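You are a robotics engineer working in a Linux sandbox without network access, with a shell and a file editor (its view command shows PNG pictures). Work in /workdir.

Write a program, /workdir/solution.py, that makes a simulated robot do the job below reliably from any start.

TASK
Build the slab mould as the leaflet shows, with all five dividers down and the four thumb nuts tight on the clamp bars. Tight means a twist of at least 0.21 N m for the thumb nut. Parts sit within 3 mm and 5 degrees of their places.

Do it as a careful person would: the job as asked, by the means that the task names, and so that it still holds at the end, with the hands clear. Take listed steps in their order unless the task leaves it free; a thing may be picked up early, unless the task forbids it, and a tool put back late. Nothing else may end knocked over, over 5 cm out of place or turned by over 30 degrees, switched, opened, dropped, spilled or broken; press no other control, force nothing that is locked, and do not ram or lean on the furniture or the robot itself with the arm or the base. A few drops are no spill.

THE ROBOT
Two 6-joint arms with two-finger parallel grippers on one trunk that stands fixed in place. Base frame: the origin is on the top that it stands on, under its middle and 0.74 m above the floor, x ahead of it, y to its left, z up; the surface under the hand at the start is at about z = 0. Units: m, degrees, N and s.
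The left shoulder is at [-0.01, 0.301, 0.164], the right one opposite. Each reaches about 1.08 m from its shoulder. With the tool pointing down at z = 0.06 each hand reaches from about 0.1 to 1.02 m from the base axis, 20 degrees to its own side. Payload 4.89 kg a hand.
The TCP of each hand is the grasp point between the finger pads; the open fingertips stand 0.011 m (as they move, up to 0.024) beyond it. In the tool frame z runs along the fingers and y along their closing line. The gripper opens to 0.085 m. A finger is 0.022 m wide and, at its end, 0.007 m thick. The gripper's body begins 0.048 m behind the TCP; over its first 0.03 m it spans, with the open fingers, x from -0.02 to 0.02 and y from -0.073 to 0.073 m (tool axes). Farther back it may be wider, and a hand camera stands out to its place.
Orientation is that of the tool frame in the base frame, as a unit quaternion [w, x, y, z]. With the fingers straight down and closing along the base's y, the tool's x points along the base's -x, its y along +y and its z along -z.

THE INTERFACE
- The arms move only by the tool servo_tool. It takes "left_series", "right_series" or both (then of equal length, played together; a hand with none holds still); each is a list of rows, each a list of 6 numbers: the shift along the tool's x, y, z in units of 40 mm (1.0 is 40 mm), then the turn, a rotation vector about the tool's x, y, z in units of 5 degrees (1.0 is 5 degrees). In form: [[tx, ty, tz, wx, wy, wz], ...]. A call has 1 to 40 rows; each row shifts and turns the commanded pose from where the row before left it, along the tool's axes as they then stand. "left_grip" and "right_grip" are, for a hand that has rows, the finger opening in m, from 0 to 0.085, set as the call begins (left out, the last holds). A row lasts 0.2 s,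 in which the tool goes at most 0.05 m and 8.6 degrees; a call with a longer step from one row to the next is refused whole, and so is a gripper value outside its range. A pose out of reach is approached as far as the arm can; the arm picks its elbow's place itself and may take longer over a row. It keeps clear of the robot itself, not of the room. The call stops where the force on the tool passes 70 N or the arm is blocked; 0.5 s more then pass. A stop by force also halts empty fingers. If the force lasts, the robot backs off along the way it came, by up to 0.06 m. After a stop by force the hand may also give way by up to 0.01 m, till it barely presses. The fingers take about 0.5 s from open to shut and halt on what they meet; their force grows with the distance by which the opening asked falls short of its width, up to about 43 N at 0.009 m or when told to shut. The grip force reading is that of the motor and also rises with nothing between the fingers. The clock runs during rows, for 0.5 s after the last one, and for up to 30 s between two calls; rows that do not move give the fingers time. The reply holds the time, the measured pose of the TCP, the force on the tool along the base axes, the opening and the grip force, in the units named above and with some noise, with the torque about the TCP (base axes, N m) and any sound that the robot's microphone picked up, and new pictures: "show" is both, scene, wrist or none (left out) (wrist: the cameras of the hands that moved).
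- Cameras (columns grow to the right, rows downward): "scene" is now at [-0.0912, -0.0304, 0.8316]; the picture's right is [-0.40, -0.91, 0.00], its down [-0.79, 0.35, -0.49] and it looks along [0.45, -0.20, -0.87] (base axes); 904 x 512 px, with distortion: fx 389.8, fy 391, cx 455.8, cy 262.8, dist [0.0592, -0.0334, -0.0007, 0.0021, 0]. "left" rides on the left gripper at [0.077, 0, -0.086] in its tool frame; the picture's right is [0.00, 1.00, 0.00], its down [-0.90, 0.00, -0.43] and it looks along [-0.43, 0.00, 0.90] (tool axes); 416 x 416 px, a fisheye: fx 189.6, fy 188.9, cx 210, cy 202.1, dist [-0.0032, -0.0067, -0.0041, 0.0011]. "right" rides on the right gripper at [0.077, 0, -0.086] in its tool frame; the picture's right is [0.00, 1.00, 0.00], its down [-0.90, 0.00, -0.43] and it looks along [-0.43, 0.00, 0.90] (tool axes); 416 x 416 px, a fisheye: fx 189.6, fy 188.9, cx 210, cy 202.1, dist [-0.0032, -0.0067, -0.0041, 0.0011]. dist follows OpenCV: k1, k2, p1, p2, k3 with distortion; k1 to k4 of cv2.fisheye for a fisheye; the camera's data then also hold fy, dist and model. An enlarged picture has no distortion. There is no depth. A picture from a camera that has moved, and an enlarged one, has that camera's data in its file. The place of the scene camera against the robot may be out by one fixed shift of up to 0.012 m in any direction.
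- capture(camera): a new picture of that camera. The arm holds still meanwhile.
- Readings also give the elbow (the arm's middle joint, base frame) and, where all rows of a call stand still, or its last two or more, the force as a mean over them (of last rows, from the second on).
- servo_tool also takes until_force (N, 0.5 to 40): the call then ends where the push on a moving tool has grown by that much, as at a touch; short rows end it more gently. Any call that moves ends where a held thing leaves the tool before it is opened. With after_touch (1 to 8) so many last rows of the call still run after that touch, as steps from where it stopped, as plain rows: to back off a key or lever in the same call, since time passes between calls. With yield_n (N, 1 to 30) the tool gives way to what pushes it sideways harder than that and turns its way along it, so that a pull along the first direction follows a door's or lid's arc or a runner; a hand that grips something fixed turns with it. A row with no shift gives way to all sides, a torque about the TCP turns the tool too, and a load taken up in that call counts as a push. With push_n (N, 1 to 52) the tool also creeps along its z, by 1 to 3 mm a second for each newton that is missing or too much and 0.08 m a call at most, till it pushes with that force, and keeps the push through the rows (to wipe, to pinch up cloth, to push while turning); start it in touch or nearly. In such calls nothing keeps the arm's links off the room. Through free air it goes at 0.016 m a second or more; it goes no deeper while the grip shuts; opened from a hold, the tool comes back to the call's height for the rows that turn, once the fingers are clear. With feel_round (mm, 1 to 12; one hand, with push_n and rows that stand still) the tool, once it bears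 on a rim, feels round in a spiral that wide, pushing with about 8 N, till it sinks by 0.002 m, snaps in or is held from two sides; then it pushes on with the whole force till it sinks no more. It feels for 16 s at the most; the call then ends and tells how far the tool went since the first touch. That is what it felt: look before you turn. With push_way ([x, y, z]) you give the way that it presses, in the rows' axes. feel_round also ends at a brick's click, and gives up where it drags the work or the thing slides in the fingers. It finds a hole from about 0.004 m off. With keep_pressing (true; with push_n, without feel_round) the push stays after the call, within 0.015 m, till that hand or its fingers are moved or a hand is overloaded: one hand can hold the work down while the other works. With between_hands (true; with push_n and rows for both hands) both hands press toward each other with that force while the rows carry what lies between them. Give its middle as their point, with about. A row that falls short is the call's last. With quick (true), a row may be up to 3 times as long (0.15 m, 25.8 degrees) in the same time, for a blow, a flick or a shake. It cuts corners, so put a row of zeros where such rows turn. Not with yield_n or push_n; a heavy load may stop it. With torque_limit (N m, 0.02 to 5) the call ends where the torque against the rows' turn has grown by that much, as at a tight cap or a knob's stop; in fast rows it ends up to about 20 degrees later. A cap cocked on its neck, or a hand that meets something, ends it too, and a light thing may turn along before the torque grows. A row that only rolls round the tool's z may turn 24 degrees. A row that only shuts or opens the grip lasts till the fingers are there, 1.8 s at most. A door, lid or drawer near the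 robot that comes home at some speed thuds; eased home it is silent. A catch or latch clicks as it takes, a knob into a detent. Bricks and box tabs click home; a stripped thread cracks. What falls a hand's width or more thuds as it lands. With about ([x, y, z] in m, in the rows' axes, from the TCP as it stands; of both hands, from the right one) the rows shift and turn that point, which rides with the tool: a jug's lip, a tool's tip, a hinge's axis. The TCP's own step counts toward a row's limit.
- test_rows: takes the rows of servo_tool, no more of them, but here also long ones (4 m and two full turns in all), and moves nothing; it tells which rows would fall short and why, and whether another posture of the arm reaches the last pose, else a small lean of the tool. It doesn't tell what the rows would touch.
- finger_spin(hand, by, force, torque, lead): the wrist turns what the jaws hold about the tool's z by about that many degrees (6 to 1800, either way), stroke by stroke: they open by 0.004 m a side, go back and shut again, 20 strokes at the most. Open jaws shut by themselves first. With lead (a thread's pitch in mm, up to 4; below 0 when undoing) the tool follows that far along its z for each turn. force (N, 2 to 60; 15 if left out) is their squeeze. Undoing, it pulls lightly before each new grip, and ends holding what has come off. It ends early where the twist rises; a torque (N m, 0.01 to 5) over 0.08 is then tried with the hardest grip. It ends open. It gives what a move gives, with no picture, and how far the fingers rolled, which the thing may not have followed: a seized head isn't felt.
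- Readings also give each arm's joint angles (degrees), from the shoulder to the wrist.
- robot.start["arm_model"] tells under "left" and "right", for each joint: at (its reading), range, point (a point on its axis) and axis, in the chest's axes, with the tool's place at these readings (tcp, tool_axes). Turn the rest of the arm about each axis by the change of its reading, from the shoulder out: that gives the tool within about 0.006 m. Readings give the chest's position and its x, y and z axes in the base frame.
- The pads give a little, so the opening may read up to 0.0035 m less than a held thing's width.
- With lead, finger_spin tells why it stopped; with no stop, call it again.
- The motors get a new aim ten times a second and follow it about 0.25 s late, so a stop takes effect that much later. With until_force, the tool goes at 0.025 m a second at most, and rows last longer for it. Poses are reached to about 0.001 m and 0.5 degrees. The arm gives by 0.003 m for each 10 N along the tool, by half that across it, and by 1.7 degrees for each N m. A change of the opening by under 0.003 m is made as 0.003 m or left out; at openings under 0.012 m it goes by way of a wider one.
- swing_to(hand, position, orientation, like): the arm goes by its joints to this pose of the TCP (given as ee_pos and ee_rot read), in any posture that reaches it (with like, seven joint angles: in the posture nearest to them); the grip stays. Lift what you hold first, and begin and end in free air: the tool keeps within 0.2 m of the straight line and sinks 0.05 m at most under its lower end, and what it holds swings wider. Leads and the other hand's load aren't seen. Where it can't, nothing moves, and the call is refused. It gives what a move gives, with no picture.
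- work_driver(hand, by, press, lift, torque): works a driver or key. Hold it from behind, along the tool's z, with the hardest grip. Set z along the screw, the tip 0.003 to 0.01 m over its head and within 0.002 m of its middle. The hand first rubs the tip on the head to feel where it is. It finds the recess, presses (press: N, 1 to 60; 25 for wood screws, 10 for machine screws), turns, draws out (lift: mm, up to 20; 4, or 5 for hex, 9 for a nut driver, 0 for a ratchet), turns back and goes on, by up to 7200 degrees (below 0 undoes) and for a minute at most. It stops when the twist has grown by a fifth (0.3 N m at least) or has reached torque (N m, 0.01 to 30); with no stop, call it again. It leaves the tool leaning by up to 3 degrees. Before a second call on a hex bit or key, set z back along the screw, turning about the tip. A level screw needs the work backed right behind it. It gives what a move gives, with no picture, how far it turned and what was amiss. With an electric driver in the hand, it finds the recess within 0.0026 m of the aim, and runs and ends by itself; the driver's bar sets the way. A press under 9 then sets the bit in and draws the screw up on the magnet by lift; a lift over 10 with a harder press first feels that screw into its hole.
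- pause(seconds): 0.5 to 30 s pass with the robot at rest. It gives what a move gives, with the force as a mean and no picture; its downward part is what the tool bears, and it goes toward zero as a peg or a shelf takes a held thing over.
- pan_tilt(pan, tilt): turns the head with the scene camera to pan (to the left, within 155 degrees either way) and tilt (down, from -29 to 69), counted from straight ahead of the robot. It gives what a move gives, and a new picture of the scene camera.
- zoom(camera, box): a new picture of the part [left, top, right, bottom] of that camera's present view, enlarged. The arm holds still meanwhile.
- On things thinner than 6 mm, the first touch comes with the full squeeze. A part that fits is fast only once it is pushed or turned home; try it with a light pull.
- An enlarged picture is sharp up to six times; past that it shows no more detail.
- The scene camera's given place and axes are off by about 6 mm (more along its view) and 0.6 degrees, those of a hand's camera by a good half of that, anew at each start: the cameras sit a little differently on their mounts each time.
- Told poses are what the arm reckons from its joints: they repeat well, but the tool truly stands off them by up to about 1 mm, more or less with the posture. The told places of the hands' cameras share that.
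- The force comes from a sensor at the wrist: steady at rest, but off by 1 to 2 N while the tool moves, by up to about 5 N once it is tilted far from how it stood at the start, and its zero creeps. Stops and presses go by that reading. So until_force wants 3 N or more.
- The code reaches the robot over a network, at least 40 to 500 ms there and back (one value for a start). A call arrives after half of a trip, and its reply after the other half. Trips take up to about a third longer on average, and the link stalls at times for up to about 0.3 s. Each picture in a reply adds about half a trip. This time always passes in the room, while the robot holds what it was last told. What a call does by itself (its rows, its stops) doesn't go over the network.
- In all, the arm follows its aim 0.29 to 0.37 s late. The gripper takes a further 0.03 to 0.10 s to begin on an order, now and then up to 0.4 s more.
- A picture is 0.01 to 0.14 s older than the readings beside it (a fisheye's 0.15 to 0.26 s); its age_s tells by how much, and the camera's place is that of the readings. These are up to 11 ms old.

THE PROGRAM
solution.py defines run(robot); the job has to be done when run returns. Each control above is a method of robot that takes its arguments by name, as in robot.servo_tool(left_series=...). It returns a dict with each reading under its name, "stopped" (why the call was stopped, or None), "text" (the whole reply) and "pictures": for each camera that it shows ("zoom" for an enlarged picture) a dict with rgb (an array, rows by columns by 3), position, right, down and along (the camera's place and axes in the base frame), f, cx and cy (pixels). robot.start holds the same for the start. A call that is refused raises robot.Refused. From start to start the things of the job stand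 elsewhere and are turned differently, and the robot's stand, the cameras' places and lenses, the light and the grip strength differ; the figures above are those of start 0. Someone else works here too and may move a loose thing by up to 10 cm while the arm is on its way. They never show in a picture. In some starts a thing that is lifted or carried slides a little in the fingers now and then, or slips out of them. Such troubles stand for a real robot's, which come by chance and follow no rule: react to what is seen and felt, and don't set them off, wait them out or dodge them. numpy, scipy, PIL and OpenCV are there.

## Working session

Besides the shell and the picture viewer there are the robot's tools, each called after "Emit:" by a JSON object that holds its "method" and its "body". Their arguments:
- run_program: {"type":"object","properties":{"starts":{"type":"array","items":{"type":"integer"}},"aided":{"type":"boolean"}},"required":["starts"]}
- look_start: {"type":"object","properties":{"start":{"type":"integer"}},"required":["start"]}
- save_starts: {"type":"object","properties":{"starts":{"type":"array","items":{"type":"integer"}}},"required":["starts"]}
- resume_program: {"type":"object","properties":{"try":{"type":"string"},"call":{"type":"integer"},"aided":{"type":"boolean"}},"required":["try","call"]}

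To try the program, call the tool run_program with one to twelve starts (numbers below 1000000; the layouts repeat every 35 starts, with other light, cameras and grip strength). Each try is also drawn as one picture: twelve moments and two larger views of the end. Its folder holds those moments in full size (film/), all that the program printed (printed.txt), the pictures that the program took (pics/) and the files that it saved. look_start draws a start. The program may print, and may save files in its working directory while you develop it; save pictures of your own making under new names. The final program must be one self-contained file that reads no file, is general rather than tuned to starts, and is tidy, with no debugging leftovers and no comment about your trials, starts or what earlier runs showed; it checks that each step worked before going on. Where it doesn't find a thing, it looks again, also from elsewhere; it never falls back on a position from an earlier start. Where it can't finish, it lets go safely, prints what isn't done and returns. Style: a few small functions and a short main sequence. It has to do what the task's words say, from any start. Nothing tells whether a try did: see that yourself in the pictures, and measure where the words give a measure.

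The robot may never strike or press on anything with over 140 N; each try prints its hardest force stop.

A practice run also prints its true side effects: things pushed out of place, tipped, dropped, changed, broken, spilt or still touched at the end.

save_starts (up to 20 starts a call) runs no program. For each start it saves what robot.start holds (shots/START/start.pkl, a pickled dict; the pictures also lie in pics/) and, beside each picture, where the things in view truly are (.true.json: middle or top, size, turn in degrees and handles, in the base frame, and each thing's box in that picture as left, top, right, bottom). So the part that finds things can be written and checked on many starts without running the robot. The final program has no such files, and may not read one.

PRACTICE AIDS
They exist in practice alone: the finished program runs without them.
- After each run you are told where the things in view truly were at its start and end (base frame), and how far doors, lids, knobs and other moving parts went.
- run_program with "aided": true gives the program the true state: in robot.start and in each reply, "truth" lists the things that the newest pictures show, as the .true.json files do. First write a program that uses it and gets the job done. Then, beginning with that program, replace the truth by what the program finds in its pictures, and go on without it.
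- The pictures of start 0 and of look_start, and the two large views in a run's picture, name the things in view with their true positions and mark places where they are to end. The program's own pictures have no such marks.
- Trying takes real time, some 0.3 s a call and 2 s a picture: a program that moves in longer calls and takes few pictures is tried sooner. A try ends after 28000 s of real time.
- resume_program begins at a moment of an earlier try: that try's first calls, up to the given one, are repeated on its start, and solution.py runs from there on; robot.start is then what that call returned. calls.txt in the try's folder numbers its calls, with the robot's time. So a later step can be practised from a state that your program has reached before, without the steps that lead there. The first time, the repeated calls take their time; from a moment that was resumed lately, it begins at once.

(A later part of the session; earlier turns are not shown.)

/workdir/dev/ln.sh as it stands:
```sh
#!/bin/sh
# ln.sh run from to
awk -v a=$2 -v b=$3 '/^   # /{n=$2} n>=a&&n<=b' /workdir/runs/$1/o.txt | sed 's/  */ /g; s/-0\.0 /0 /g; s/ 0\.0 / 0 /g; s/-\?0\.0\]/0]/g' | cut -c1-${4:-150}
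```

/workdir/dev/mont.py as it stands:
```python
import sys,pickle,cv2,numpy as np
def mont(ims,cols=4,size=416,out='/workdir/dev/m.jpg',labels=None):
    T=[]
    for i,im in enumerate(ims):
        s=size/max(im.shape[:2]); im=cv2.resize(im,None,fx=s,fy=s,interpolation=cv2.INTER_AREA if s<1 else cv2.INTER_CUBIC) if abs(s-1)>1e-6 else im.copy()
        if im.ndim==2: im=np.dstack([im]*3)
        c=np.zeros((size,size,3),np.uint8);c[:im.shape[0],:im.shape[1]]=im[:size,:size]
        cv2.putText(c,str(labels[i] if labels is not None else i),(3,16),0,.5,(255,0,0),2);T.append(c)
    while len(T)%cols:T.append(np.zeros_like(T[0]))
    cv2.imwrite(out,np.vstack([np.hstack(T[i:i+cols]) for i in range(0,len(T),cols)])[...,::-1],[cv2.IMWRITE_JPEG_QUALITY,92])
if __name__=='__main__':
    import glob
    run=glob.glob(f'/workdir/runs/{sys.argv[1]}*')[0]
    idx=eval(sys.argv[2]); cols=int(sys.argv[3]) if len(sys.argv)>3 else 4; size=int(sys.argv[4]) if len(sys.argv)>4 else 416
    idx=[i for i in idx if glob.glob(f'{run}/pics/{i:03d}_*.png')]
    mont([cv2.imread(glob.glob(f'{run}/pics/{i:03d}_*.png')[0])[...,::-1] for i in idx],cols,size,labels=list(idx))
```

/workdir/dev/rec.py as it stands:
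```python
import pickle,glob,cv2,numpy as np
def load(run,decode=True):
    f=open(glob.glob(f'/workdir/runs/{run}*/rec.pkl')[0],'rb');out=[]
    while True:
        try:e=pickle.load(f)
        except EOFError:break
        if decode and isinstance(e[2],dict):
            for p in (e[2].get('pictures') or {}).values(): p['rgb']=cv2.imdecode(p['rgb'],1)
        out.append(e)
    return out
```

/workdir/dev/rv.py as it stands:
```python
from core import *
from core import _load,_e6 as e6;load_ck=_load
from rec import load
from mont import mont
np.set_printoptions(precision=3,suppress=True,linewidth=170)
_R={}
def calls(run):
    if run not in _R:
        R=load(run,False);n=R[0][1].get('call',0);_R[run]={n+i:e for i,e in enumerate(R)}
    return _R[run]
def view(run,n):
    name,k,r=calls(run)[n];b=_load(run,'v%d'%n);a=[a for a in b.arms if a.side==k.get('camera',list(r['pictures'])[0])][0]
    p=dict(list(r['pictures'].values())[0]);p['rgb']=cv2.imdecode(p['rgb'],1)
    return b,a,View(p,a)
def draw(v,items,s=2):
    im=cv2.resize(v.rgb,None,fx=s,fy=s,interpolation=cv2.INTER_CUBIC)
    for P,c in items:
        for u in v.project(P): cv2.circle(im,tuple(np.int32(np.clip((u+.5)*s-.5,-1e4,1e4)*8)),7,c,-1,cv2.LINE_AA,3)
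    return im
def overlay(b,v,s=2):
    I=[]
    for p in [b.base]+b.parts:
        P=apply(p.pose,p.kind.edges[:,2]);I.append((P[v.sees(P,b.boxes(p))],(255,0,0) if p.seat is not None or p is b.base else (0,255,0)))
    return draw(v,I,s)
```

View /workdir/dev/m.jpg

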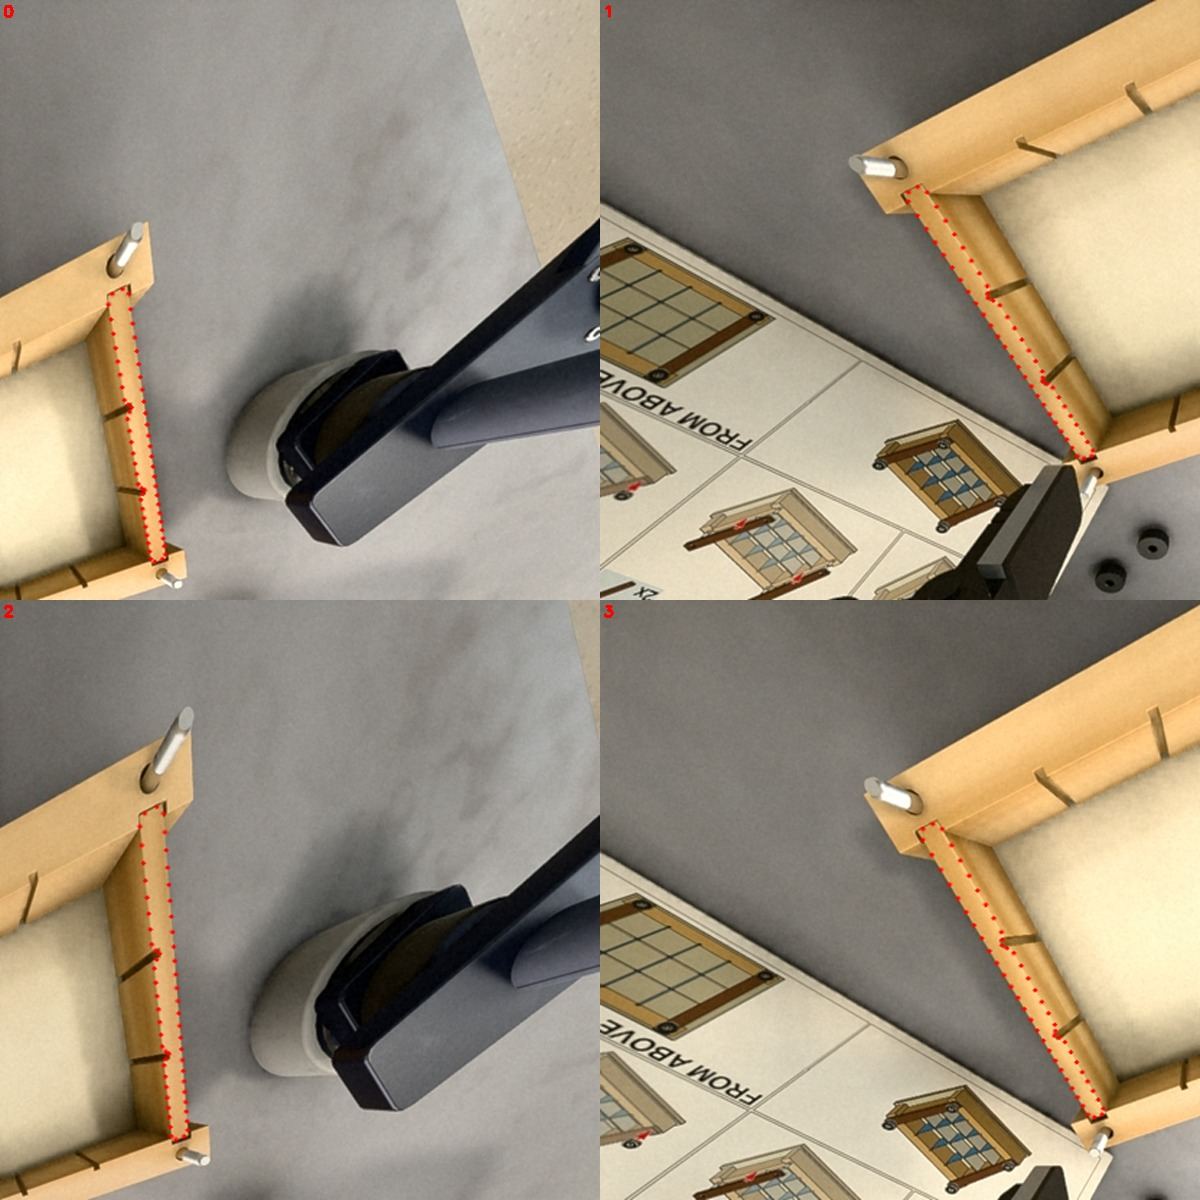

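```bash
cd /workdir; sed -i "s|^_CFG=.*|_CFG=__CFG__|" dev/hook.py; cat > b.sh <<'E'
#!/bin/sh
# usage: b.sh "dict(stop='thumb nut',run='017',call=12)"
cd /workdir; cat src/*.py dev/hook.py | python3 -c "import sys;print(sys.stdin.read().replace('__CFG__',sys.argv[1]))" "${1:-dict()}" > solution.py; cp solution.py dev/core.py; python3 -c "import solution" && rm -rf __pycache__
E
./b.sh; grep -n "^_CFG" solution.py
```

```text
1986:_CFG=dict()
```

Emit:
{"method": "run_program", "body": {"starts": [35,36,38,41,45,67]}}

```text
start 35: the program ran to its end; ended at 495 s after 279 calls; force stops 0; side effects: none; picture: runs/036_start35/film.png
truly, at the start (base frame, m): slab mould base middle [0.321, -0.245, 0.046], turned -82.0 degrees; side board middle [0.354, -0.039, 0.025], turned -5.0 degrees; end board middle [0.199, 0.049, 0.025], turned -5.0 degrees; clamp bar middle [0.346, -0.649, 0.006], turned -3.0 degrees; side board middle [0.541, 0.018, 0.025], turned 0.0 degrees; end board middle [0.27, 0.095, 0.025], turned 180.0 degrees; clamp bar middle [0.27, -0.707, 0.006], turned -176.0 degrees; long divider middle [0.326, -0.455, 0.028], turned 1.0 degrees; long divider middle [0.326, -0.488, 0.028], turned 1.0 degrees; cross divider middle [0.327, -0.521, 0.028], turned 1.0 degrees; cross divider middle [0.328, -0.554, 0.028], turned 1.0 degrees; cross divider middle [0.328, -0.587, 0.028], turned 1.0 degrees; thumb nut middle [0.604, 0.158, 0.009], turned 44.0 degrees; thumb nut middle [0.399, 0.088, 0.009], turned -107.0 degrees; thumb nut middle [0.506, -0.609, 0.009], turned -79.0 degrees; thumb nut middle [0.636, -0.641, 0.009], turned -128.0 degrees
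truly, at the end (base frame, m): slab mould base middle [0.321, -0.245, 0.046], turned -82.0 degrees; side board middle [0.354, -0.039, 0.025], turned -5.0 degrees; end board middle [0.199, 0.049, 0.025], turned -5.0 degrees; clamp bar middle [0.346, -0.649, 0.006], turned -3.0 degrees; side board middle [0.541, 0.018, 0.025], turned 0.0 degrees; end board middle [0.27, 0.095, 0.025], turned 180.0 degrees; clamp bar middle [0.27, -0.707, 0.006], turned -176.0 degrees; long divider middle [0.326, -0.455, 0.028], turned 1.0 degrees; long divider middle [0.326, -0.488, 0.028], turned 1.0 degrees; cross divider middle [0.327, -0.521, 0.028], turned 1.0 degrees; cross divider middle [0.328, -0.554, 0.028], turned 1.0 degrees; cross divider middle [0.328, -0.587, 0.028], turned 1.0 degrees; thumb nut middle [0.604, 0.158, 0.009], turned 44.0 degrees; thumb nut middle [0.399, 0.088, 0.009], turned -107.0 degrees; thumb nut middle [0.506, -0.609, 0.009], turned -79.0 degrees; corner post middle [0.4, 0.39, 0.069], turned -90.0 degrees

start 36: the program ran to its end; ended at 1509 s after 518 calls; force stops 0; side effects: none; picture: runs/036_start36/film.png
truly, at the start (base frame, m): slab mould base middle [0.303, -0.258, 0.046], turned 0.0 degrees; side board middle [0.336, -0.095, 0.025], turned -3.0 degrees; end board middle [0.362, 0.025, 0.025], turned 6.0 degrees; clamp bar middle [0.295, -0.671, 0.006], turned 5.0 degrees; side board middle [0.309, -0.03, 0.025], turned -178.0 degrees; end board middle [0.277, 0.066, 0.025], turned -178.0 degrees; clamp bar middle [0.246, -0.755, 0.006], turned -19.0 degrees; long divider middle [0.309, -0.476, 0.028], turned -23.0 degrees; long divider middle [0.296, -0.506, 0.028], turned -23.0 degrees; cross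 divider middle [0.283, -0.537, 0.028], turned -23.0 degrees; cross divider middle [0.271, -0.567, 0.028], turned -23.0 degrees; cross divider middle [0.258, -0.598, 0.028], turned -23.0 degrees; thumb nut middle [0.271, 0.107, 0.009], turned -100.0 degrees; thumb nut middle [0.657, -0.038, 0.009], turned 56.0 degrees; thumb nut middle [0.455, -0.532, 0.009], turned -155.0 degrees; thumb nut middle [0.477, -0.608, 0.009], turned -120.0 degrees
truly, at the end (base frame, m): slab mould base middle [0.31, -0.17, 0.046], turned -23.0 degrees; side board middle [0.273, -0.261, 0.041], turned -23.0 degrees; end board middle [0.196, -0.124, 0.041], turned -112.0 degrees; clamp bar middle [0.424, -0.219, 0.072], turned 67.0 degrees; side board middle [0.348, -0.08, 0.041], turned 157.0 degrees; end board middle [0.423, -0.218, 0.041], turned 68.0 degrees; clamp bar middle [0.196, -0.123, 0.072], turned 67.0 degrees; long divider middle [0.321, -0.145, 0.038], turned -23.0 degrees; long divider middle [0.299, -0.198, 0.038], turned -23.0 degrees; cross divider middle [0.364, -0.195, 0.038], turned 68.0 degrees; cross divider middle [0.31, -0.171, 0.038], turned 68.0 degrees; cross divider middle [0.255, -0.148, 0.038], turned 68.0 degrees; thumb nut middle [0.235, -0.031, 0.086], turned -128.0 degrees; thumb nut middle [0.159, -0.214, 0.086], turned 58.0 degrees; thumb nut middle [0.386, -0.309, 0.086], turned -136.0 degrees; thumb nut middle [0.462, -0.126, 0.086], turned -63.0 degrees

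start 38: the program ran to its end; ended at 1634 s after 555 calls; force stops 0; side effects: none; picture: runs/036_start38/film.png
truly, at the start (base frame, m): slab mould base middle [0.268, -0.013, 0.046], turned -90.0 degrees; side board middle [0.188, 0.198, 0.025], turned -8.0 degrees; end board middle [0.298, 0.325, 0.025], turned 6.0 degrees; clamp bar middle [0.273, -0.4, 0.006], turned 2.0 degrees; side board middle [0.242, 0.27, 0.025], turned 179.0 degrees; end board middle [0.281, 0.364, 0.025], turned 179.0 degrees; clamp bar middle [0.392, -0.476, 0.006], turned -8.0 degrees; long divider middle [0.29, -0.207, 0.028], turned -4.0 degrees; long divider middle [0.287, -0.24, 0.028], turned -4.0 degrees; cross divider middle [0.285, -0.273, 0.028], turned -4.0 degrees; cross divider middle [0.283, -0.306, 0.028], turned -4.0 degrees; cross divider middle [0.281, -0.338, 0.028], turned -4.0 degrees; thumb nut middle [0.437, 0.459, 0.009], turned 155.0 degrees; thumb nut middle [0.398, 0.217, 0.009], turned -121.0 degrees; thumb nut middle [0.509, -0.281, 0.009], turned 41.0 degrees; thumb nut middle [0.557, -0.345, 0.009], turned 85.0 degrees
truly, at the end (base frame, m): slab mould base middle [0.262, -0.013, 0.046], turned -91.0 degrees; side board middle [0.36, -0.015, 0.041], turned 89.0 degrees; end board middle [0.259, -0.136, 0.041], turned -1.0 degrees; clamp bar middle [0.26, -0.136, 0.072], turned -1.0 degrees; side board middle [0.164, -0.012, 0.041], turned -91.0 degrees; end board middle [0.262, 0.11, 0.041], turned 179.0 degrees; clamp bar middle [0.264, 0.11, 0.072], turned -1.0 degrees; long divider middle [0.29, -0.014, 0.038], turned -91.0 degrees; long divider middle [0.233, -0.013, 0.038], turned -91.0 degrees; cross divider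 middle [0.261, -0.013, 0.038], turned -1.0 degrees; cross divider middle [0.263, 0.046, 0.038], turned -1.0 degrees; cross divider middle [0.261, -0.072, 0.038], turned -1.0 degrees; thumb nut middle [0.162, -0.135, 0.086], turned 27.0 degrees; thumb nut middle [0.363, 0.108, 0.086], turned -144.0 degrees; thumb nut middle [0.165, 0.111, 0.086], turned 55.0 degrees; thumb nut middle [0.36, -0.138, 0.086], turned 73.0 degrees

start 41: the program ran to its end; ended at 1512 s after 544 calls; force stops 0; side effects: none; picture: runs/036_start41/film.png
truly, at the start (base frame, m): slab mould base middle [0.3, -0.175, 0.046], turned 168.0 degrees; side board middle [0.324, 0.027, 0.025], turned 8.0 degrees; end board middle [0.293, 0.181, 0.025], turned -8.0 degrees; clamp bar middle [0.335, -0.54, 0.006], turned 0.0 degrees; side board middle [0.293, 0.117, 0.025], turned -173.0 degrees; end board middle [0.216, 0.25, 0.025], turned -169.0 degrees; clamp bar middle [0.217, -0.598, 0.006], turned 177.0 degrees; long divider middle [0.304, -0.356, 0.028], turned -4.0 degrees; long divider middle [0.302, -0.389, 0.028], turned -4.0 degrees; cross divider middle [0.299, -0.422, 0.028], turned -4.0 degrees; cross divider middle [0.297, -0.454, 0.028], turned -4.0 degrees; cross divider middle [0.295, -0.487, 0.028], turned -4.0 degrees; thumb nut middle [0.357, 0.261, 0.009], turned -126.0 degrees; thumb nut middle [0.599, 0.152, 0.009], turned -168.0 degrees; thumb nut middle [0.578, -0.522, 0.009], turned -109.0 degrees; thumb nut middle [0.657, -0.4, 0.009], turned -138.0 degrees
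truly, at the end (base frame, m): slab mould base middle [0.32, -0.153, 0.046], turned 177.0 degrees; side board middle [0.316, -0.25, 0.041], turned -3.0 degrees; end board middle [0.198, -0.149, 0.041], turned -93.0 degrees; clamp bar middle [0.442, -0.159, 0.072], turned 88.0 degrees; side board middle [0.325, -0.056, 0.041], turned 178.0 degrees; end board middle [0.443, -0.158, 0.041], turned 87.0 degrees; clamp bar middle [0.198, -0.148, 0.072], turned -93.0 degrees; long divider middle [0.322, -0.124, 0.038], turned -2.0 degrees; long divider middle [0.32, -0.181, 0.038], turned -2.0 degrees; cross divider middle [0.321, -0.152, 0.038], turned -93.0 degrees; cross divider middle [0.262, -0.151, 0.038], turned 87.0 degrees; cross divider middle [0.379, -0.156, 0.038], turned 87.0 degrees; thumb nut middle [0.201, -0.048, 0.086], turned 164.0 degrees; thumb nut middle [0.193, -0.246, 0.086], turned -160.0 degrees; thumb nut middle [0.447, -0.059, 0.086], turned -69.0 degrees; thumb nut middle [0.438, -0.257, 0.086], turned -91.0 degrees

start 45: the program ran to its end; ended at 1493 s after 529 calls; force stops 0; side effects: none; picture: runs/036_start45/film.png
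truly, at the start (base frame, m): slab mould base middle [0.319, -0.456, 0.046], turned -90.0 degrees; side board middle [0.301, -0.256, 0.025], turned 2.0 degrees; end board middle [0.278, -0.137, 0.025], turned -10.0 degrees; clamp bar middle [0.286, -0.848, 0.006], turned -4.0 degrees; side board middle [0.299, -0.201, 0.025], turned -178.0 degrees; end board middle [0.169, -0.065, 0.025], turned 175.0 degrees; clamp bar middle [0.189, -0.911, 0.006], turned 173.0 degrees; long divider middle [0.2, -0.659, 0.028], turned -8.0 degrees; long divider middle [0.195, -0.691, 0.028], turned -8.0 degrees; cross divider middle [0.19, -0.724, 0.028], turned -8.0 degrees; cross divider middle [0.186, -0.757, 0.028], turned -8.0 degrees; cross divider middle [0.181, -0.789, 0.028], turned -8.0 degrees; thumb nut middle [0.501, -0.125, 0.009], turned 80.0 degrees; thumb nut middle [0.368, -0.054, 0.009], turned 114.0 degrees; thumb nut middle [0.489, -0.724, 0.009], turned 97.0 degrees; thumb nut middle [0.594, -0.789, 0.009], turned 95.0 degrees
truly, at the end (base frame, m): slab mould base middle [0.337, -0.453, 0.046], turned -97.0 degrees; side board middle [0.242, -0.441, 0.041], turned -97.0 degrees; end board middle [0.323, -0.575, 0.041], turned -7.0 degrees; clamp bar middle [0.353, -0.332, 0.072], turned -7.0 degrees; side board middle [0.433, -0.466, 0.041], turned 83.0 degrees; end board middle [0.352, -0.331, 0.041], turned 173.0 degrees; clamp bar middle [0.323, -0.575, 0.072], turned 173.0 degrees; long divider middle [0.309, -0.45, 0.038], turned -97.0 degrees; long divider middle [0.365, -0.457, 0.038], turned -97.0 degrees; cross divider middle [0.344, -0.394, 0.038], turned -7.0 degrees; cross divider middle [0.338, -0.453, 0.038], turned -7.0 degrees;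 cross divider middle [0.33, -0.512, 0.038], turned -7.0 degrees; thumb nut middle [0.451, -0.343, 0.086], turned 39.0 degrees; thumb nut middle [0.254, -0.319, 0.086], turned 75.0 degrees; thumb nut middle [0.137, -0.472, 0.009], turned 11.0 degrees; thumb nut middle [0.42, -0.587, 0.086], turned 74.0 degrees

start 67: the program ran to its end; ended at 2438 s after 1100 calls; force stops 0; side effects: none; picture: runs/036_start67/film.png
truly, at the start (base frame, m): slab mould base middle [0.286, -0.451, 0.046], turned -6.0 degrees; side board middle [0.355, -0.245, 0.025], turned -4.0 degrees; end board middle [0.318, -0.124, 0.025], turned 5.0 degrees; clamp bar middle [0.357, -0.842, 0.006], turned 0.0 degrees; side board middle [0.373, -0.174, 0.025], turned 178.0 degrees; end board middle [0.27, -0.052, 0.025], turned -174.0 degrees; clamp bar middle [0.249, -0.888, 0.006], turned 1.0 degrees; long divider middle [0.243, -0.64, 0.028], turned -14.0 degrees; long divider middle [0.235, -0.672, 0.028], turned -14.0 degrees; cross divider middle [0.227, -0.704, 0.028], turned -14.0 degrees; cross divider middle [0.219, -0.736, 0.028], turned -14.0 degrees; cross divider middle [0.211, -0.768, 0.028], turned -14.0 degrees; thumb nut middle [0.525, -0.065, 0.009], turned 120.0 degrees; thumb nut middle [0.445, -0.079, 0.009], turned -115.0 degrees; thumb nut middle [0.509, -0.798, 0.009], turned -137.0 degrees; corner post middle [0.4, 0.04, 0.069], turned -90.0 degrees
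truly, at the end (base frame, m): slab mould base middle [0.33, -0.181, 0.046], turned -14.0 degrees; side board middle [0.307, -0.274, 0.041], turned -14.0 degrees; end board middle [0.211, -0.151, 0.041], turned -105.0 degrees; clamp bar middle [0.21, -0.151, 0.072], turned 76.0 degrees; side board middle [0.354, -0.087, 0.041], turned 166.0 degrees; end board middle [0.449, -0.211, 0.041], turned 76.0 degrees; clamp bar middle [0.45, -0.211, 0.072], turned 76.0 degrees; long divider middle [0.338, -0.153, 0.038], turned -14.0 degrees; long divider middle [0.324, -0.208, 0.038], turned -14.0 degrees; cross divider middle [0.33, -0.181, 0.038], turned 76.0 degrees; cross divider middle [0.387, -0.196, 0.038], turned 76.0 degrees; cross divider middle [0.273, -0.166, 0.038], turned 76.0 degrees; thumb nut middle [0.473, -0.115, 0.086], turned 109.0 degrees; thumb nut middle [0.235, -0.054, 0.086], turned -164.0 degrees; thumb nut middle [0.424, -0.307, 0.086], turned -96.0 degrees; leaflet middle [0.59, -0.503, 0.133], turned -87.0 degrees
```

```bash
cd /workdir; python3 dev/sm.py 036 | cut -c1-700; ls -ld --time-style=full-iso runs/036*
```

```text
## 036_start35
  si@0 [look_round@0] !26 the base is not where it was; si@26 [look_round@26] !53 the base is not where it was; si@53 [look_round@53] !82 the base is not where it was; si@82 [look_round@82] !108 the base is not where it was; si@108 [look_round@108] !137 the base is not where it was; si@137 [look_round@137] !166 the base is not where it was; si@166 [look_round@166] !193 the base is not where it was; si@193 [look_round@193] !222 the base is not where it was; si@222 [look_round@222] !248 the base is not where it was; si@248 [look_round@248] !277 the base is not where it was; Not done. Still to be built in: 2 x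 side board, 2 x end board, 2 x long divider, 3 x cross divider, 2 x clamp bar, 4 x th
## 036_start36
  si@0 [look_round@0] si@33 [wiggle@51] si@61 en@91 [slide@91] en@104 [slide@104] en@117 en@142 
 lo@166 [wiggle@192] lo@203 cr@239 [wiggle@258] cr@269 cr@295 cl@323 [wiggle@338] cl@349 
 th@373 th@404 th@432 th@459 [slide@459] th@471 [set_down@479] th@486 ba@t Done. All boards, dividers and bars are down, and the four thumb nuts are tight. END t 1508.8 cpu 74
## 036_start38
  si@0 [look_round@0] nw si@31 si@57 en@81 en@105 lo@132 lo@168 [wiggle@196] [wiggle@198] 
 cr@209 cr@238 cr@265 cl@293 cl@322 #330 STOP the held thing left the tool; !330 the left arm was stopped on its way (stopped in row 1 (left ; cl@332 [recover@332] nw tNone [put_aside@345] [set_down@345] cl@354 [recover@354] nw tNone [put_aside@372] [set_down@372] cl@379 [recover@379] nw tNone cl@389 
 th@414 th@443 th@470 th@500 !505 a thumb nut is not where it was seen; th@505 [look_round@505] th@525 
 ba@t Done. All boards, dividers and bars are down, and the four thumb nuts are tight. END t 1633.9 cpu 228
## 036_start41
  si@0 [look_round@0] si@33 [wiggle@52] si@62 [slide@62] si@74 [wiggle@91] en@101 [wiggle@118] en@129 
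 lo@154 lo@190 cr@227 [wiggle@246] cr@257 cr@289 cl@316 cl@342 th@366 th@395 !400 a thumb nut has moved; th@401 th@432 [set_down@440] th@447 !461 the thumb nut is not in the fingers as it was; th@462 [put_aside@462] [set_down@462] th@469 th@498 [set_down@506] th@513 
 ba@t Done. All boards, dividers and bars are down, and the four thumb nuts are tight. END t 1512.0 cpu 67
## 036_start45
  si@0 [look_round@0] nw si@33 si@58 en@87 [slide@87] en@100 [slide@100] en@112 [slide@112] en@124 en@151 
 lo@175 lo@211 [wiggle@236] [wiggle@240] [wiggle@243] cr@253 [wiggle@272] [wiggle@274] cr@285 [slide@285] cr@297 cr@325 
 cl@353 cl@377 [look_round@377] cl@401 th@427 th@456 th@483 th@511 #523 {'right hand out of reach, approached as far as the arm can': "row 1 (row 1: the arm would meet the robot's bo; !523 the right arm was stopped on its way (out of reach); th@524 [put_aside@524] !524 no room to put a thumb nut down; th@524 [put_aside@524] !524 no room to put a thumb nut down; th@524 [put_aside@524] !524 no room to put a thumb nut down; th@524 [put_aside@524] !524 no room to put a thumb nut down; th@524 [put_aside@524] !524 no room to put a thumb nut down; th@524 [put_aside@524] !524 no room to put a thumb nut down; th@524 [put_aside@524] !524 no room to put a thumb nut down; th@524 [put_aside@524] !524 no 
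## 036_start67
  si@0 [look_round@0] nw #23 {'the right upper arm leant on something, up to 21 N': ''}; #24 {'the right upper arm leant on something, up to 21 N': ''}; #25 {'the right upper arm leant on something, up to 21 N': ''}; si@33 si@58 [slide@58] si@70 
 en@97 en@122 lo@147 nw lo@156 [slide@156] lo@168 [set_down@176] lo@183 [slide@183] lo@195 lo@230 
 cr@266 cr@292 [wiggle@311] cr@322 cl@350 [wiggle@365] cl@376 [look_round@376] cl@399 [wiggle@420] 
 th@430 th@457 th@484 [slide@484] th@496 [slide@496] th@508 !508 no grip on a thumb nut; th@508 [recover@508] nw [look_round@521] !577 a fallen thumb nut is not to be seen; th@577 !577 no grip on a thumb nut; th@577 [recover@577] nw [look_round@590] tNone th@647 th@674 [look_round@674] th@694 !698 a thumb nut is not where it was seen; th@698 [look_round@698] th@718 !722 a thumb nut is not where it was seen; th@722 [look_round@722] th@744 !748 a thumb nut is not where it was seen; th@748 [look_round@748] th@768 !772 a thumb nut is not where it was seen; th@772 [look_round@772] th@792 !792 no grip on a thumb nut; th@792 [recover@792] nw [look_round@823] !880 a fallen thumb nut is not to be see
drwxr-xr-x 4 agent agent 4096 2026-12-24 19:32:47.468911178 +0000 runs/036_start35
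drwxr-xr-x 4 agent agent 4096 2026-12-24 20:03:14.464977953 +0000 runs/036_start36
drwxr-xr-x 4 agent agent 4096 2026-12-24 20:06:38.040985394 +0000 runs/036_start38
drwxr-xr-x 4 agent agent 4096 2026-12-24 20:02:46.288976924 +0000 runs/036_start41
drwxr-xr-x 4 agent agent 4096 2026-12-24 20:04:42.228981161 +0000 runs/036_start45
drwxr-xr-x 4 agent agent 4096 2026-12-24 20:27:43.437031643 +0000 runs/036_start67
```

```bash
cd /workdir/dev; ./ln.sh 036_start35 18 26 200; cat > t1.py <<'E'
from rv import *
run='036_start35'
C=calls(run)
ims=[]
for n in range(13,27):
    if 'show' in C[n][1]:
        b,a,v=view(run,n);ims.append(overlay(b,v))
mont(ims[-6:],3,600)
E
python3 t1.py
```

```text
 # 18 t31 R 1 LOOK [359.4 -419.6 379.8 | -0.2 -0.1 -0.1] F 0.15 -0.17 -0.23 M 0.03 -0.01 0 w85.1 
 # 19 t33 R 5 grip=0.085 [460.3 -571.2 379.5 | -0.2 -0.1 0.1] F -0.5 -0.4 -0.7 M 0.03 -0.06 0 w85.1 
 # 20 t34 R 1 LOOK [460.1 -570.6 379.7 | -0.2 -0.1 -0.1] F -0.51 -0.18 -0.6 M -0.01 -0.06 0 w85.1 
> calibrate right
 # 21 t37 R 9 grip=0.085 [376.6 -245.8 200.4 | -54.9 -0.1 0.1] F -0.6 -0.9 -0.5 M 0.13 -0.1 0.01 w85.1 
 # 22 t38 R 1 LOOK [376.8 -246.2 200.4 | -54.8 0.1 0.2] F -0.51 -1.01 -0.46 M 0.14 -0.1 0 w85.1 
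 # 23 t41 R 10 grip=0.085 [374.1 -255.5 160.1 | 25.1 0 0.2] F -0.6 -0.2 0.3 M 0.03 -0.07 0.01 w85.1 
 # 24 t42 R 1 LOOK [374.1 -255.5 160.2 | 25.0 0 0.2] F -0.58 -0.22 0.08 M 0.03 -0.08 0.01 w85.1 
 # 25 t45 R 10 grip=0.085 [291.2 -203.2 220.1 | 105.2 0.2 0] F 0.7 -0.6 0 M 0.07 0.1 -0.01 w85.1 
 # 26 t46 R 1 LOOK [291.4 -203.2 220.0 | 105.1 0.2 0.1] F 0.85 -0.59 -0.16 M 0.07 0.12 -0.01 w85.1 
 mould 0.72 [316.1 -240.7 0 | -82.3 0 0]
 mould 0.72 [316.0 -240.6 0 | -82.3 0 0]
 mould 0.72 [316.0 -240.6 0 | -82.3 0 0]
!! TROUBLE the base is not where it was
> back_off
===== side board call 26 t 46.3 cpu 4
> look_round
```

View /workdir/dev/m.jpg

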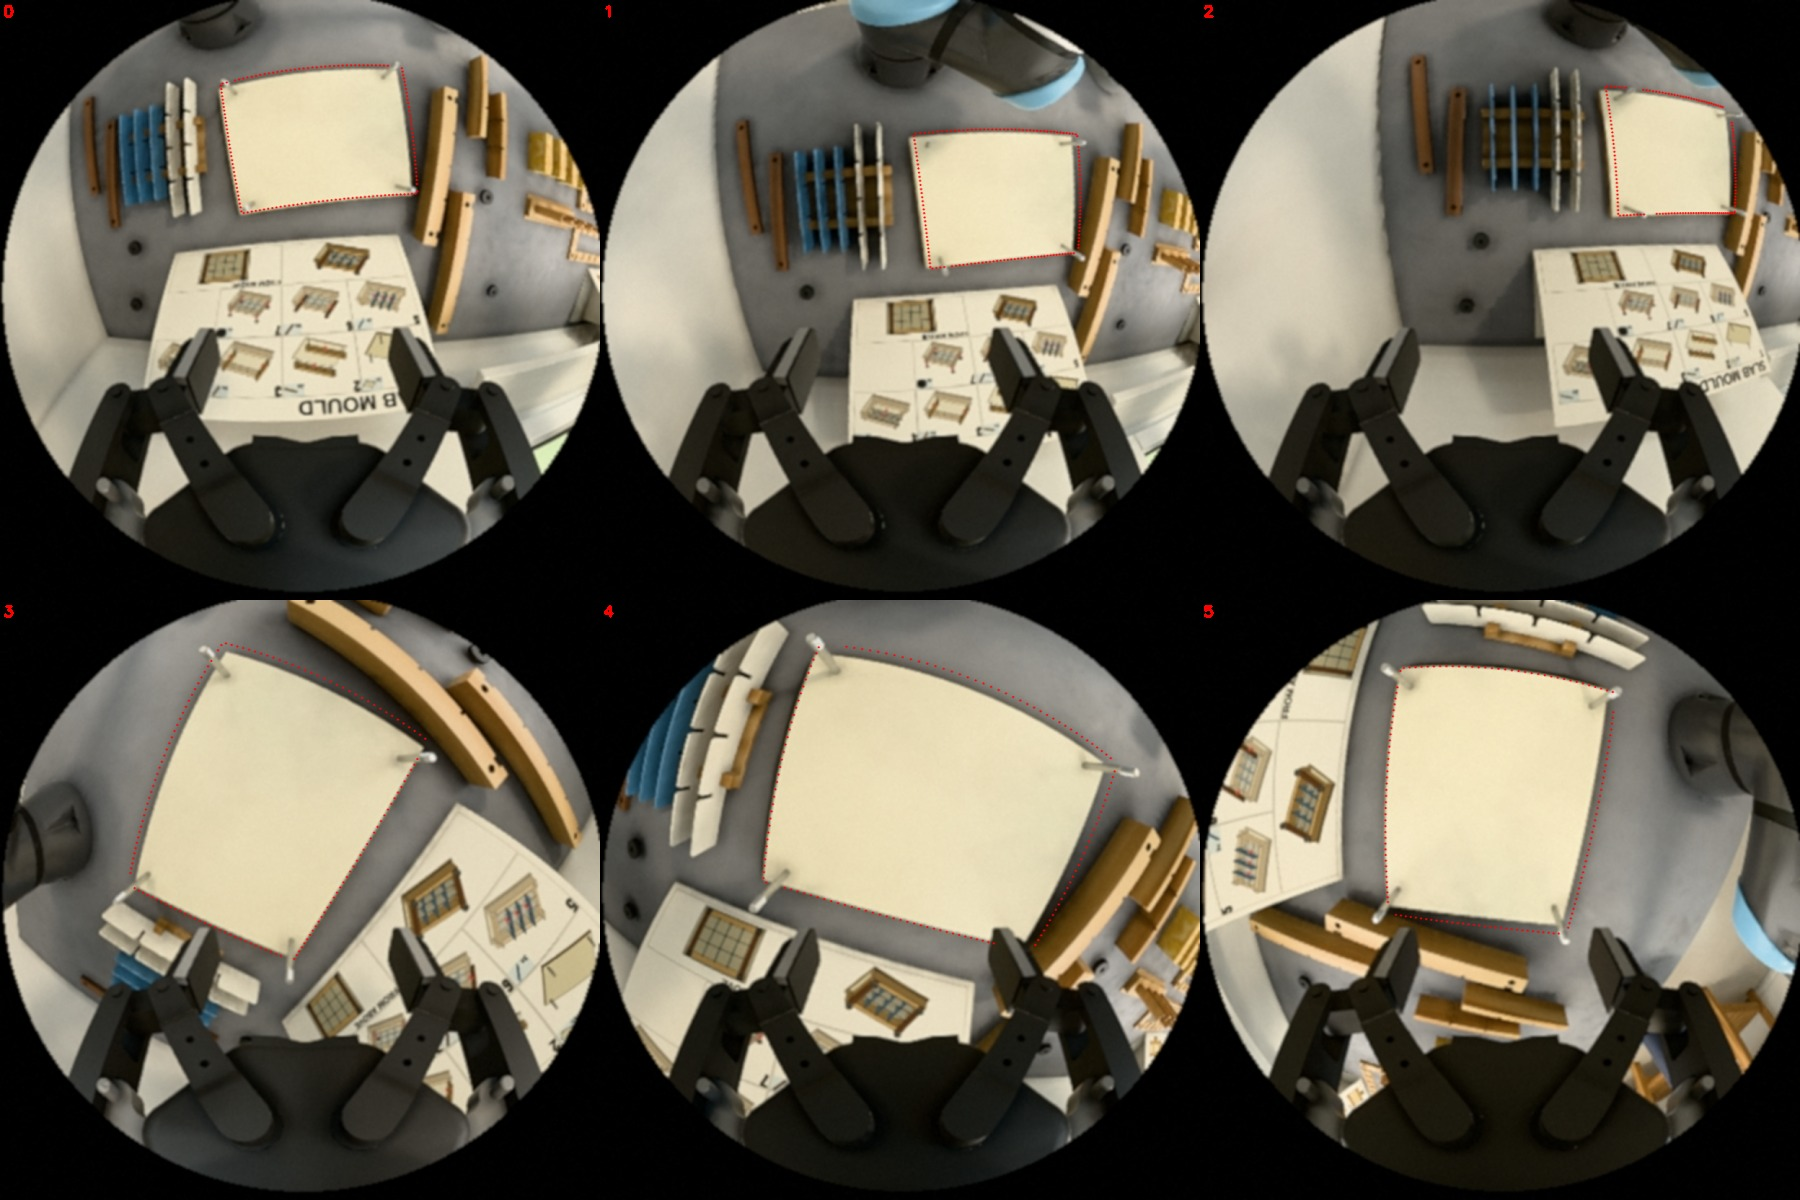

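```bash
cd /workdir/dev; grep -h "  mount" ../runs/0[23]*/o.txt | cut -c1-50 | sort -u | tr '\n' ' '; ./ln.sh 036_start45 511 529 260 | grep -v "confirm\|put_aside\|=====\|back_off\|no room"; ./ln.sh 036_start67 19 33 200
```

```text
  mount [-0.2 -2.1 3.2 | 0.1 0.4 -0.0] [300.5 -174   mount [-0.3 2.3 -2.9 | 0.0 0.5 -0.2] [283.6 -58.   mount [-0.3 2.8 -7.2 | -0.1 0.3 -0.1] [303.1 -25   mount [-0.6 3.4 6.0 | -0.3 0.1 -0.2] [364.7 -348   mount [-0.7 1.9 2.3 | -0.3 0.1 -0.0] [303.9 -48.   mount [-1.1 2.0 2.2 | -0.3 0.2 0.0] [303.9 -48.7   mount [-1.2 0.5 -0.3 | -0.3 0.1 0.1] [309.5 -60.   mount [-1.3 1.9 2.2 | -0.4 0.3 0.0] [304.0 -48.7   mount [-1.6 2.7 -2.1 | -0.2 0.0 -0.0] [298.8 -69   mount [-2.1 -1.1 -1.4 | -0.5 0.2 0.2] [250.9 -35   mount [-2.1 -2.9 -1.0 | -0.1 -0.0 0.3] [313.7 -4   mount [-3.2 -0.8 0.5 | -0.3 -0.5 -0.2] [305.7 -4   mount [-3.6 -1.4 0.3 | -0.5 -0.3 -0.3] [305.7 -4   mount [-3.8 -1.6 0.2 | -0.4 -0.4 -0.3] [305.6 -4   mount [-3.8 4.2 2.5 | 0.1 -0.3 0.3] [268.6 -12.3   mount [-3.8 6.8 -3.3 | -0.0 -0.1 -0.1] [284.1 -5   mount [-4.1 6.9 -3.2 | -0.2 0.0 -0.1] [284.0 -59   mount [-6.1 4.8 5.2 | 0.2 -0.1 -0.1] [342.6 -338   mount [0.1 -0.0 -3.6 | -0.6 0.0 0.1] [286.4 -450   mount [0.5 3.6 -2.4 | -0.0 0.4 -0.0] [283.9 -58.   mount [0.8 1.8 -0.9 | -0.2 0.2 -0.0] [287.3 -451   mount [0.9 0.7 -8.0 | -0.1 -0.1 0.2] [291.0 -397   mount [1.0 0.2 0.6 | 0.1 -0.1 -0.0] [250.9 -358.   mount [1.0 2.2 -2.9 | -0.4 0.5 -0.1] [224.5 -84.   mount [1.1 -2.2 1.6 | -0.1 -0.1 0.1] [289.7 -397   mount [1.3 0.0 2.5 | -0.2 -0.3 -0.3] [268.0 -12.   mount [1.4 0.0 -2.4 | 0.0 0.1 0.3] [300.2 -175.1   mount [1.4 2.2 -3.0 | -0.5 0.5 -0.1] [224.5 -84.   mount [1.4 4.6 -6.7 | 0.2 0.1 -0.2] [318.5 -456.   mount [1.4 5.1 -1.7 | -0.3 0.1 0.1] [264.0 -278.   mount [1.5 2.1 -3.0 | -0.4 0.5 -0.1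] [224.6 -84.   mount [1.7 -1.1 4.6 | -0.2 0.0 -0.1] [303.1 -258   mount [1.8 0.7 0.1 | -0.3 -0.0 -0.2] [342.0 -338   mount [1.8 5.1 -1.7 | -0.3 -0.0 0.1] [264.1 -278   mount [2.1 -0.7 -1.7 | -0.2 0.1 0.1] [223.8 -83.   mount [2.1 2.2 -0.1 | -0.4 0.1 -0.1] [309.6 -60.   mount [2.3 -0.6 -1.6 | -0.1 0.0 0.1] [223.9 -83.   mount [2.4 -0.6 -1.5 | -0.2 0.1 0.1] [223.9 -83.   mount [2.5 -1.8 -2.3 | -0.1 0.4 -0.2] [286.9 -45   mount [2.5 2.8 -0.2 | -0.1 0.2 0.2] [365.4 -348.   mount [2.9 1.3 -4.6 | 0.0 0.1 -0.3] [315.2 -152.   mount [3.5 5.8 -1.8 | -0.6 -0.1 0.1] [312.6 -432   mount [3.7 -0.3 -4.9 | 0.3 0.0 -0.2] [286.3 -451   mount [3.8 1.2 -1.1 | -0.5 0.1 0.2] [315.1 -151.   mount [4.2 2.7 0.9 | -0.1 0.0 -0.1] [263.6 -279.   mount [4.7 2.7 0.9 | -0.1 -0.1 -0.0] [263.6 -279   mount [5.0 0.3 -5.8 | -0.3 0.1 0.0] [319.0 -456.   mount [5.5 -1.2 5.1 | -0.1 0.1 0.4] [298.5 -67.7  # 511 t1413 L 1 LOOK [257.6 -318.3 183.5 | -81.6 0.5 0] F 0.01 0 -0.31 M -0.01 0.01 -0.01 w59.9 
 mould 0.85 [338.1 -451.8 0 | -96.9 0 0] s0(-0.3 0.2 0.1) s1(-0.3 1.3 0.5) l1(0.0 -0.3 0.6) l0(0 -1.5 0.4) e1(0.1 0.5 -0.2) e0(1.4 0 -0.3)
> inspect grip 0.2 right thumb nut[489.8 -723.7 0 | 0 0 0] hand[0.0 0 29.0 | -75.0 0 0] o44
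 # 512 t1417 L 9 [134.3 7.2 380.3 | -60.3 -0.2 -0.1] F -0.1 -0.2 -0.1 M 0.03 0 0.0 w59.9 
 # 513 t1421 R 18 grip=0.06 [491.5 -723.0 113.9 | -74.6 0.3 0.2] F 0.1 -1.1 0.7 M 0.15 0.02 0.03 w59.9 
 # 514 t1422 R 1 LOOK [492.0 -723.1 114.1 | -74.6 0.1 0.2] F 0.17 -0.68 0.6 M 0.12 0.01 0.03 w59.9 
> take grip 0.2 right thumb nut[490.1 -724.4 0 | 0 0.0 0] hand[0.0 0 29.0 | -75.0 0 0] o44
 # 515 t1424 R 2 grip=0.044 [489.8 -724.9 68.6 | -75.0 -0.1 -0.1] F 0.7 -0.4 0.7 M 0.05 0.1 0.06 w44.0 
 # 516 t1427 R 1 until_force=6 [490.0 -724.8 28.9 | -75.0 -0.1 -0.1] F 0.5 -0.7 0.3 M 0.11 0.07 0.06 w44.0 
 # 517 t1428 R 1 LOOK [490.0 -724.8 29.0 | -75.0 -0.2 -0.1] F 0.59 -0.68 0.59 M 0.11 0.08 0.05 w44.0 
 # 518 t1430 R 1 grip=0.0 [490.0 -724.8 28.8 | -75.0 -0.2 -0.1] F 0.65 -0.66 0.58 M 0.13 0.07 0.07 w29.7 
 # 519 t1431 R 1 LOOK [490.0 -724.8 28.8 | -75.0 -0.2 -0.1] F 0.6 -0.65 0.62 M 0.11 0.06 0.07 w29.7 
 # 520 t1435 R 2 until_force=12 [489.9 -724.6 113.7 | -75.0 -0.2 -0.1] F 0.4 -0.5 -0.7 M 0.07 0.07 0.01 w29.7 
> build_in plan 1.8 slot2 turn320 grip 0.2 right thumb nut[490.5 -724.3 0 | 0 0.0 0] hand[0.0 0 29.0 | -75.0 0 0] o44
 # 521 t1437 L 3 [113.5 125.1 380.6 | -60.3 -0.1 -0.1] F -0.2 -0.2 0.1 M 0.05 -0.01 -0.01 w59.9 
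 # 522 t1440 R 10 [224.7 -560.3 153.2 | -136.9 -0.3 0] F 0.6 -0.9 0.7 M 0.16 0.09 0.04 w29.7 
 # 523 t1442 R 1 [206.3 -540.5 141.3 | -136.9 -0.3 0.1] F 0.6 -0.8 0 M 0.14 0.07 0.06 w29.7 EXTRA {'right hand out of reach, approached as far as the arm can': "row 1 (row 1: the arm would meet the robot's body; short by 0.014 m and 0 degrees)"}
!! TROUBLE the right arm was stopped on its way (out of reach)
 # 524 t1443 R 1 until_force=15 [206.6 -540.7 154.0 | -136.9 -0.3 0.1] F 0.3 -0.7 -0.2 M 0.11 0.03 -0.01 w29.7 
 # 525 t1474 L 1 [113.5 124.9 380.5 | -60.3 0.1 -0.1] F -0.04 -0.22 -0.05 M 0.03 0 -0.02 w59.9 
 # 526 t1486 R 3 until_force=5 [206.5 -540.7 139.6 | -136.9 -0.3 0.1] F 1.0 -0.2 0.6 M 0.04 0.12 0.04 w29.7 EXTRA {'right hand out of reach, approached as far as the arm can': "row 1 (row 1: the arm would meet the robot's body; short by 0.027 m and 0 degrees)"
 # 527 t1488 R 1 grip=0.0397 [206.5 -540.7 139.6 | -136.9 -0.3 0.1] F 0.8 -0.15 0.62 M 0.05 0.09 0.03 w39.5 EXTRA {'heard': 'thud'}
 # 528 t1492 R 2 until_force=15 [206.4 -540.3 224.2 | -136.9 -0.3 0.1] F 0.3 -1.0 -0.3 M 0.17 0.04 -0.02 w39.5 
 # 529 t1493 R 2 [206.3 -540.1 279.7 | -136.9 -0.4 0.2] F 0.1 -0.5 -0.1 M 0.08 0 0.03 w39.5 
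Not done. Still to be built in: 1 x thumb nut
END t 1493.3 cpu 182
 # 19 t29 R 6 grip=0.085 [540.3 -570.7 380.1 | 0.1 0 0.1] F -0.1 1.0 -1.7 M -0.15 -0.01 0 w85.1 
 # 20 t30 R 1 LOOK [540.0 -570.3 380.1 | 0.1 -0.1 0] F -0.13 0.99 -1.46 M -0.15 -0.03 -0.01 w85.1 
!! TROUBLE the right arm has no free way
!! TROUBLE the right arm has no free way
!! TROUBLE the right arm has no free way
!! TROUBLE the right arm has no free way
!! TROUBLE the right arm has no free way
!! TROUBLE the right arm has no free way
> calibrate right
!! TROUBLE the right arm has no free way
 # 21 t34 R 13 grip=0.085 [468.3 -524.2 260.5 | -98.9 0.2 0.1] F 0.2 -0.5 -0.6 M 0.07 0.03 0.01 w85.1 
 # 22 t35 R 1 LOOK [468.4 -524.3 260.6 | -98.9 0.2 0.1] F 0.64 -0.24 -0.74 M 0.02 0.1 0.01 w85.1 
!! TROUBLE the right arm has no free way
 # 23 t38 R 11 grip=0.085 [460.5 -528.4 220.1 | -18.9 0.2 0.2] F -0.1 -0.1 -0.1 M 0 -0.01 0 w85.1 EXTRA {'the right upper arm leant on something, up to 21 N': ''}
 # 24 t39 R 1 LOOK [460.5 -528.4 220.1 | -19.1 0.2 0.2] F -0.07 -0.05 -0.15 M 0 0.02 0.01 w85.1 EXTRA {'the right upper arm leant on something, up to 21 N': ''}
 # 25 t42 R 10 grip=0.085 [377.7 -424.1 220.1 | 60.9 0.1 -0.2] F 0.3 0.1 -0.7 M 0 0.05 0 w85.1 EXTRA {'the right upper arm leant on something, up to 21 N': ''}
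 # 26 t42 R 1 LOOK [377.9 -424.2 220.1 | 60.7 0.1 -0.1] F 0.14 0.17 -0.56 M -0.04 0.02 0 w85.1 
 mould 1.00 [291.2 -452.7 0 | -5.5 0 0]
 mount [2.5 -1.8 -2.3 | -0.1 0.4 -0.2] [286.9 -452.3 0 | -5.2 0 0]
> calibrate left
 # 27 t45 R 9 [341.9 -316.4 620.6 | -0.1 -0.5 -0.2] F 0.6 -0.6 -0.9 M 0.08 0.09 -0.01 w85.1 
 # 28 t51 L 27 grip=0.085 [250.5 -408.8 198.7 | -145.4 0.1 -0.1] F 0.4 0.2 0.4 M -0.03 0.08 0 w85.1 
 # 29 t52 L 1 LOOK [250.5 -408.8 198.7 | -145.4 0 0] F 0.53 0.31 0.19 M -0.02 0.06 0 w85.1 
 # 30 t55 L 10 grip=0.085 [241.5 -408.0 159.8 | -65.5 0 0.3] F 0.3 0.6 0.2 M -0.08 0.04 0.01 w85.1 
 # 31 t56 L 1 LOOK [241.8 -408.0 159.6 | -65.6 0 0.3] F 0.44 0.49 0.1 M -0.04 0.06 0.01 w85.1 
 # 32 t59 L 11 grip=0.085 [295.0 -325.4 220.7 | 14.7 -0.1 -0.1] F 0.5 0 0.2 M -0.01 0.07 -0.02 w85.1 
 # 33 t60 L 1 LOOK [294.8 -325.5 220.3 | 14.6 -0.1 -0.1] F 0.34 0.02 0.11 M -0.04 0.05 -0.02 w85.1 
 mould 1.00 [285.8 -452.7 0 | -5.5 0 0]
 mount [0.8 1.8 -0.9 | -0.2 0.2 0] [287.3 -451.0 0 | -5.3 0 0]
 room [566.9 -502.3 130.0 | 4.0 30.0 0] [661.6 -495.7 130.0 | 4.0 -8.7 0] [601.0 606.5 130.0 | 0 30.0 0] [696.0 606.5 130.0 | 0 -8.7 0] [1240.0 0 0.0 | 0 0.0 0] [740.0 749.0 178.0 | 0 0.0 0] [0.0 -148
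 base [287.3 -451.0 0 | -5.3 0 0] clutter 2598
 stock side board [353.8 -245.1 0 | -4.3 0 0] [371.7 -173.5 0 | 178.2 0 0]
 stock end board [316.7 -123.4 0 | 5.1 0 0] [270.3 -51.8 0 | -174.1 0 0]
 stock long divider [235.3 -675.0 6.0 | -14.0 0 0] [243.3 -642.2 6.0 | -13.9 0 0]
 stock cross divider [212.9 -766.3 6.0 | -18.3 0 0] [227.2 -706.6 6.0 | -14.1 0 0] [224.8 -740.0 6.0 | -14.3 0 0]
 stock clamp bar [358.4 -842.0 0 | 0.8 0 0]
 stock thumb nut [444.2 -77.9 0 | 0 0 0] [522.6 -63.7 0 | 0 0 0] [509.5 -795.2 0 | 0 0.0 0] [279.2 115.4 0 | 0 0 0]
===== side board call 33 t 59.9 cpu 24
> inspect grip 0.2 left side board[371.7 -173.5 0 | 178.2 0 0] hand[0.0 0 53.0 | 180.0 0 0] o40
```

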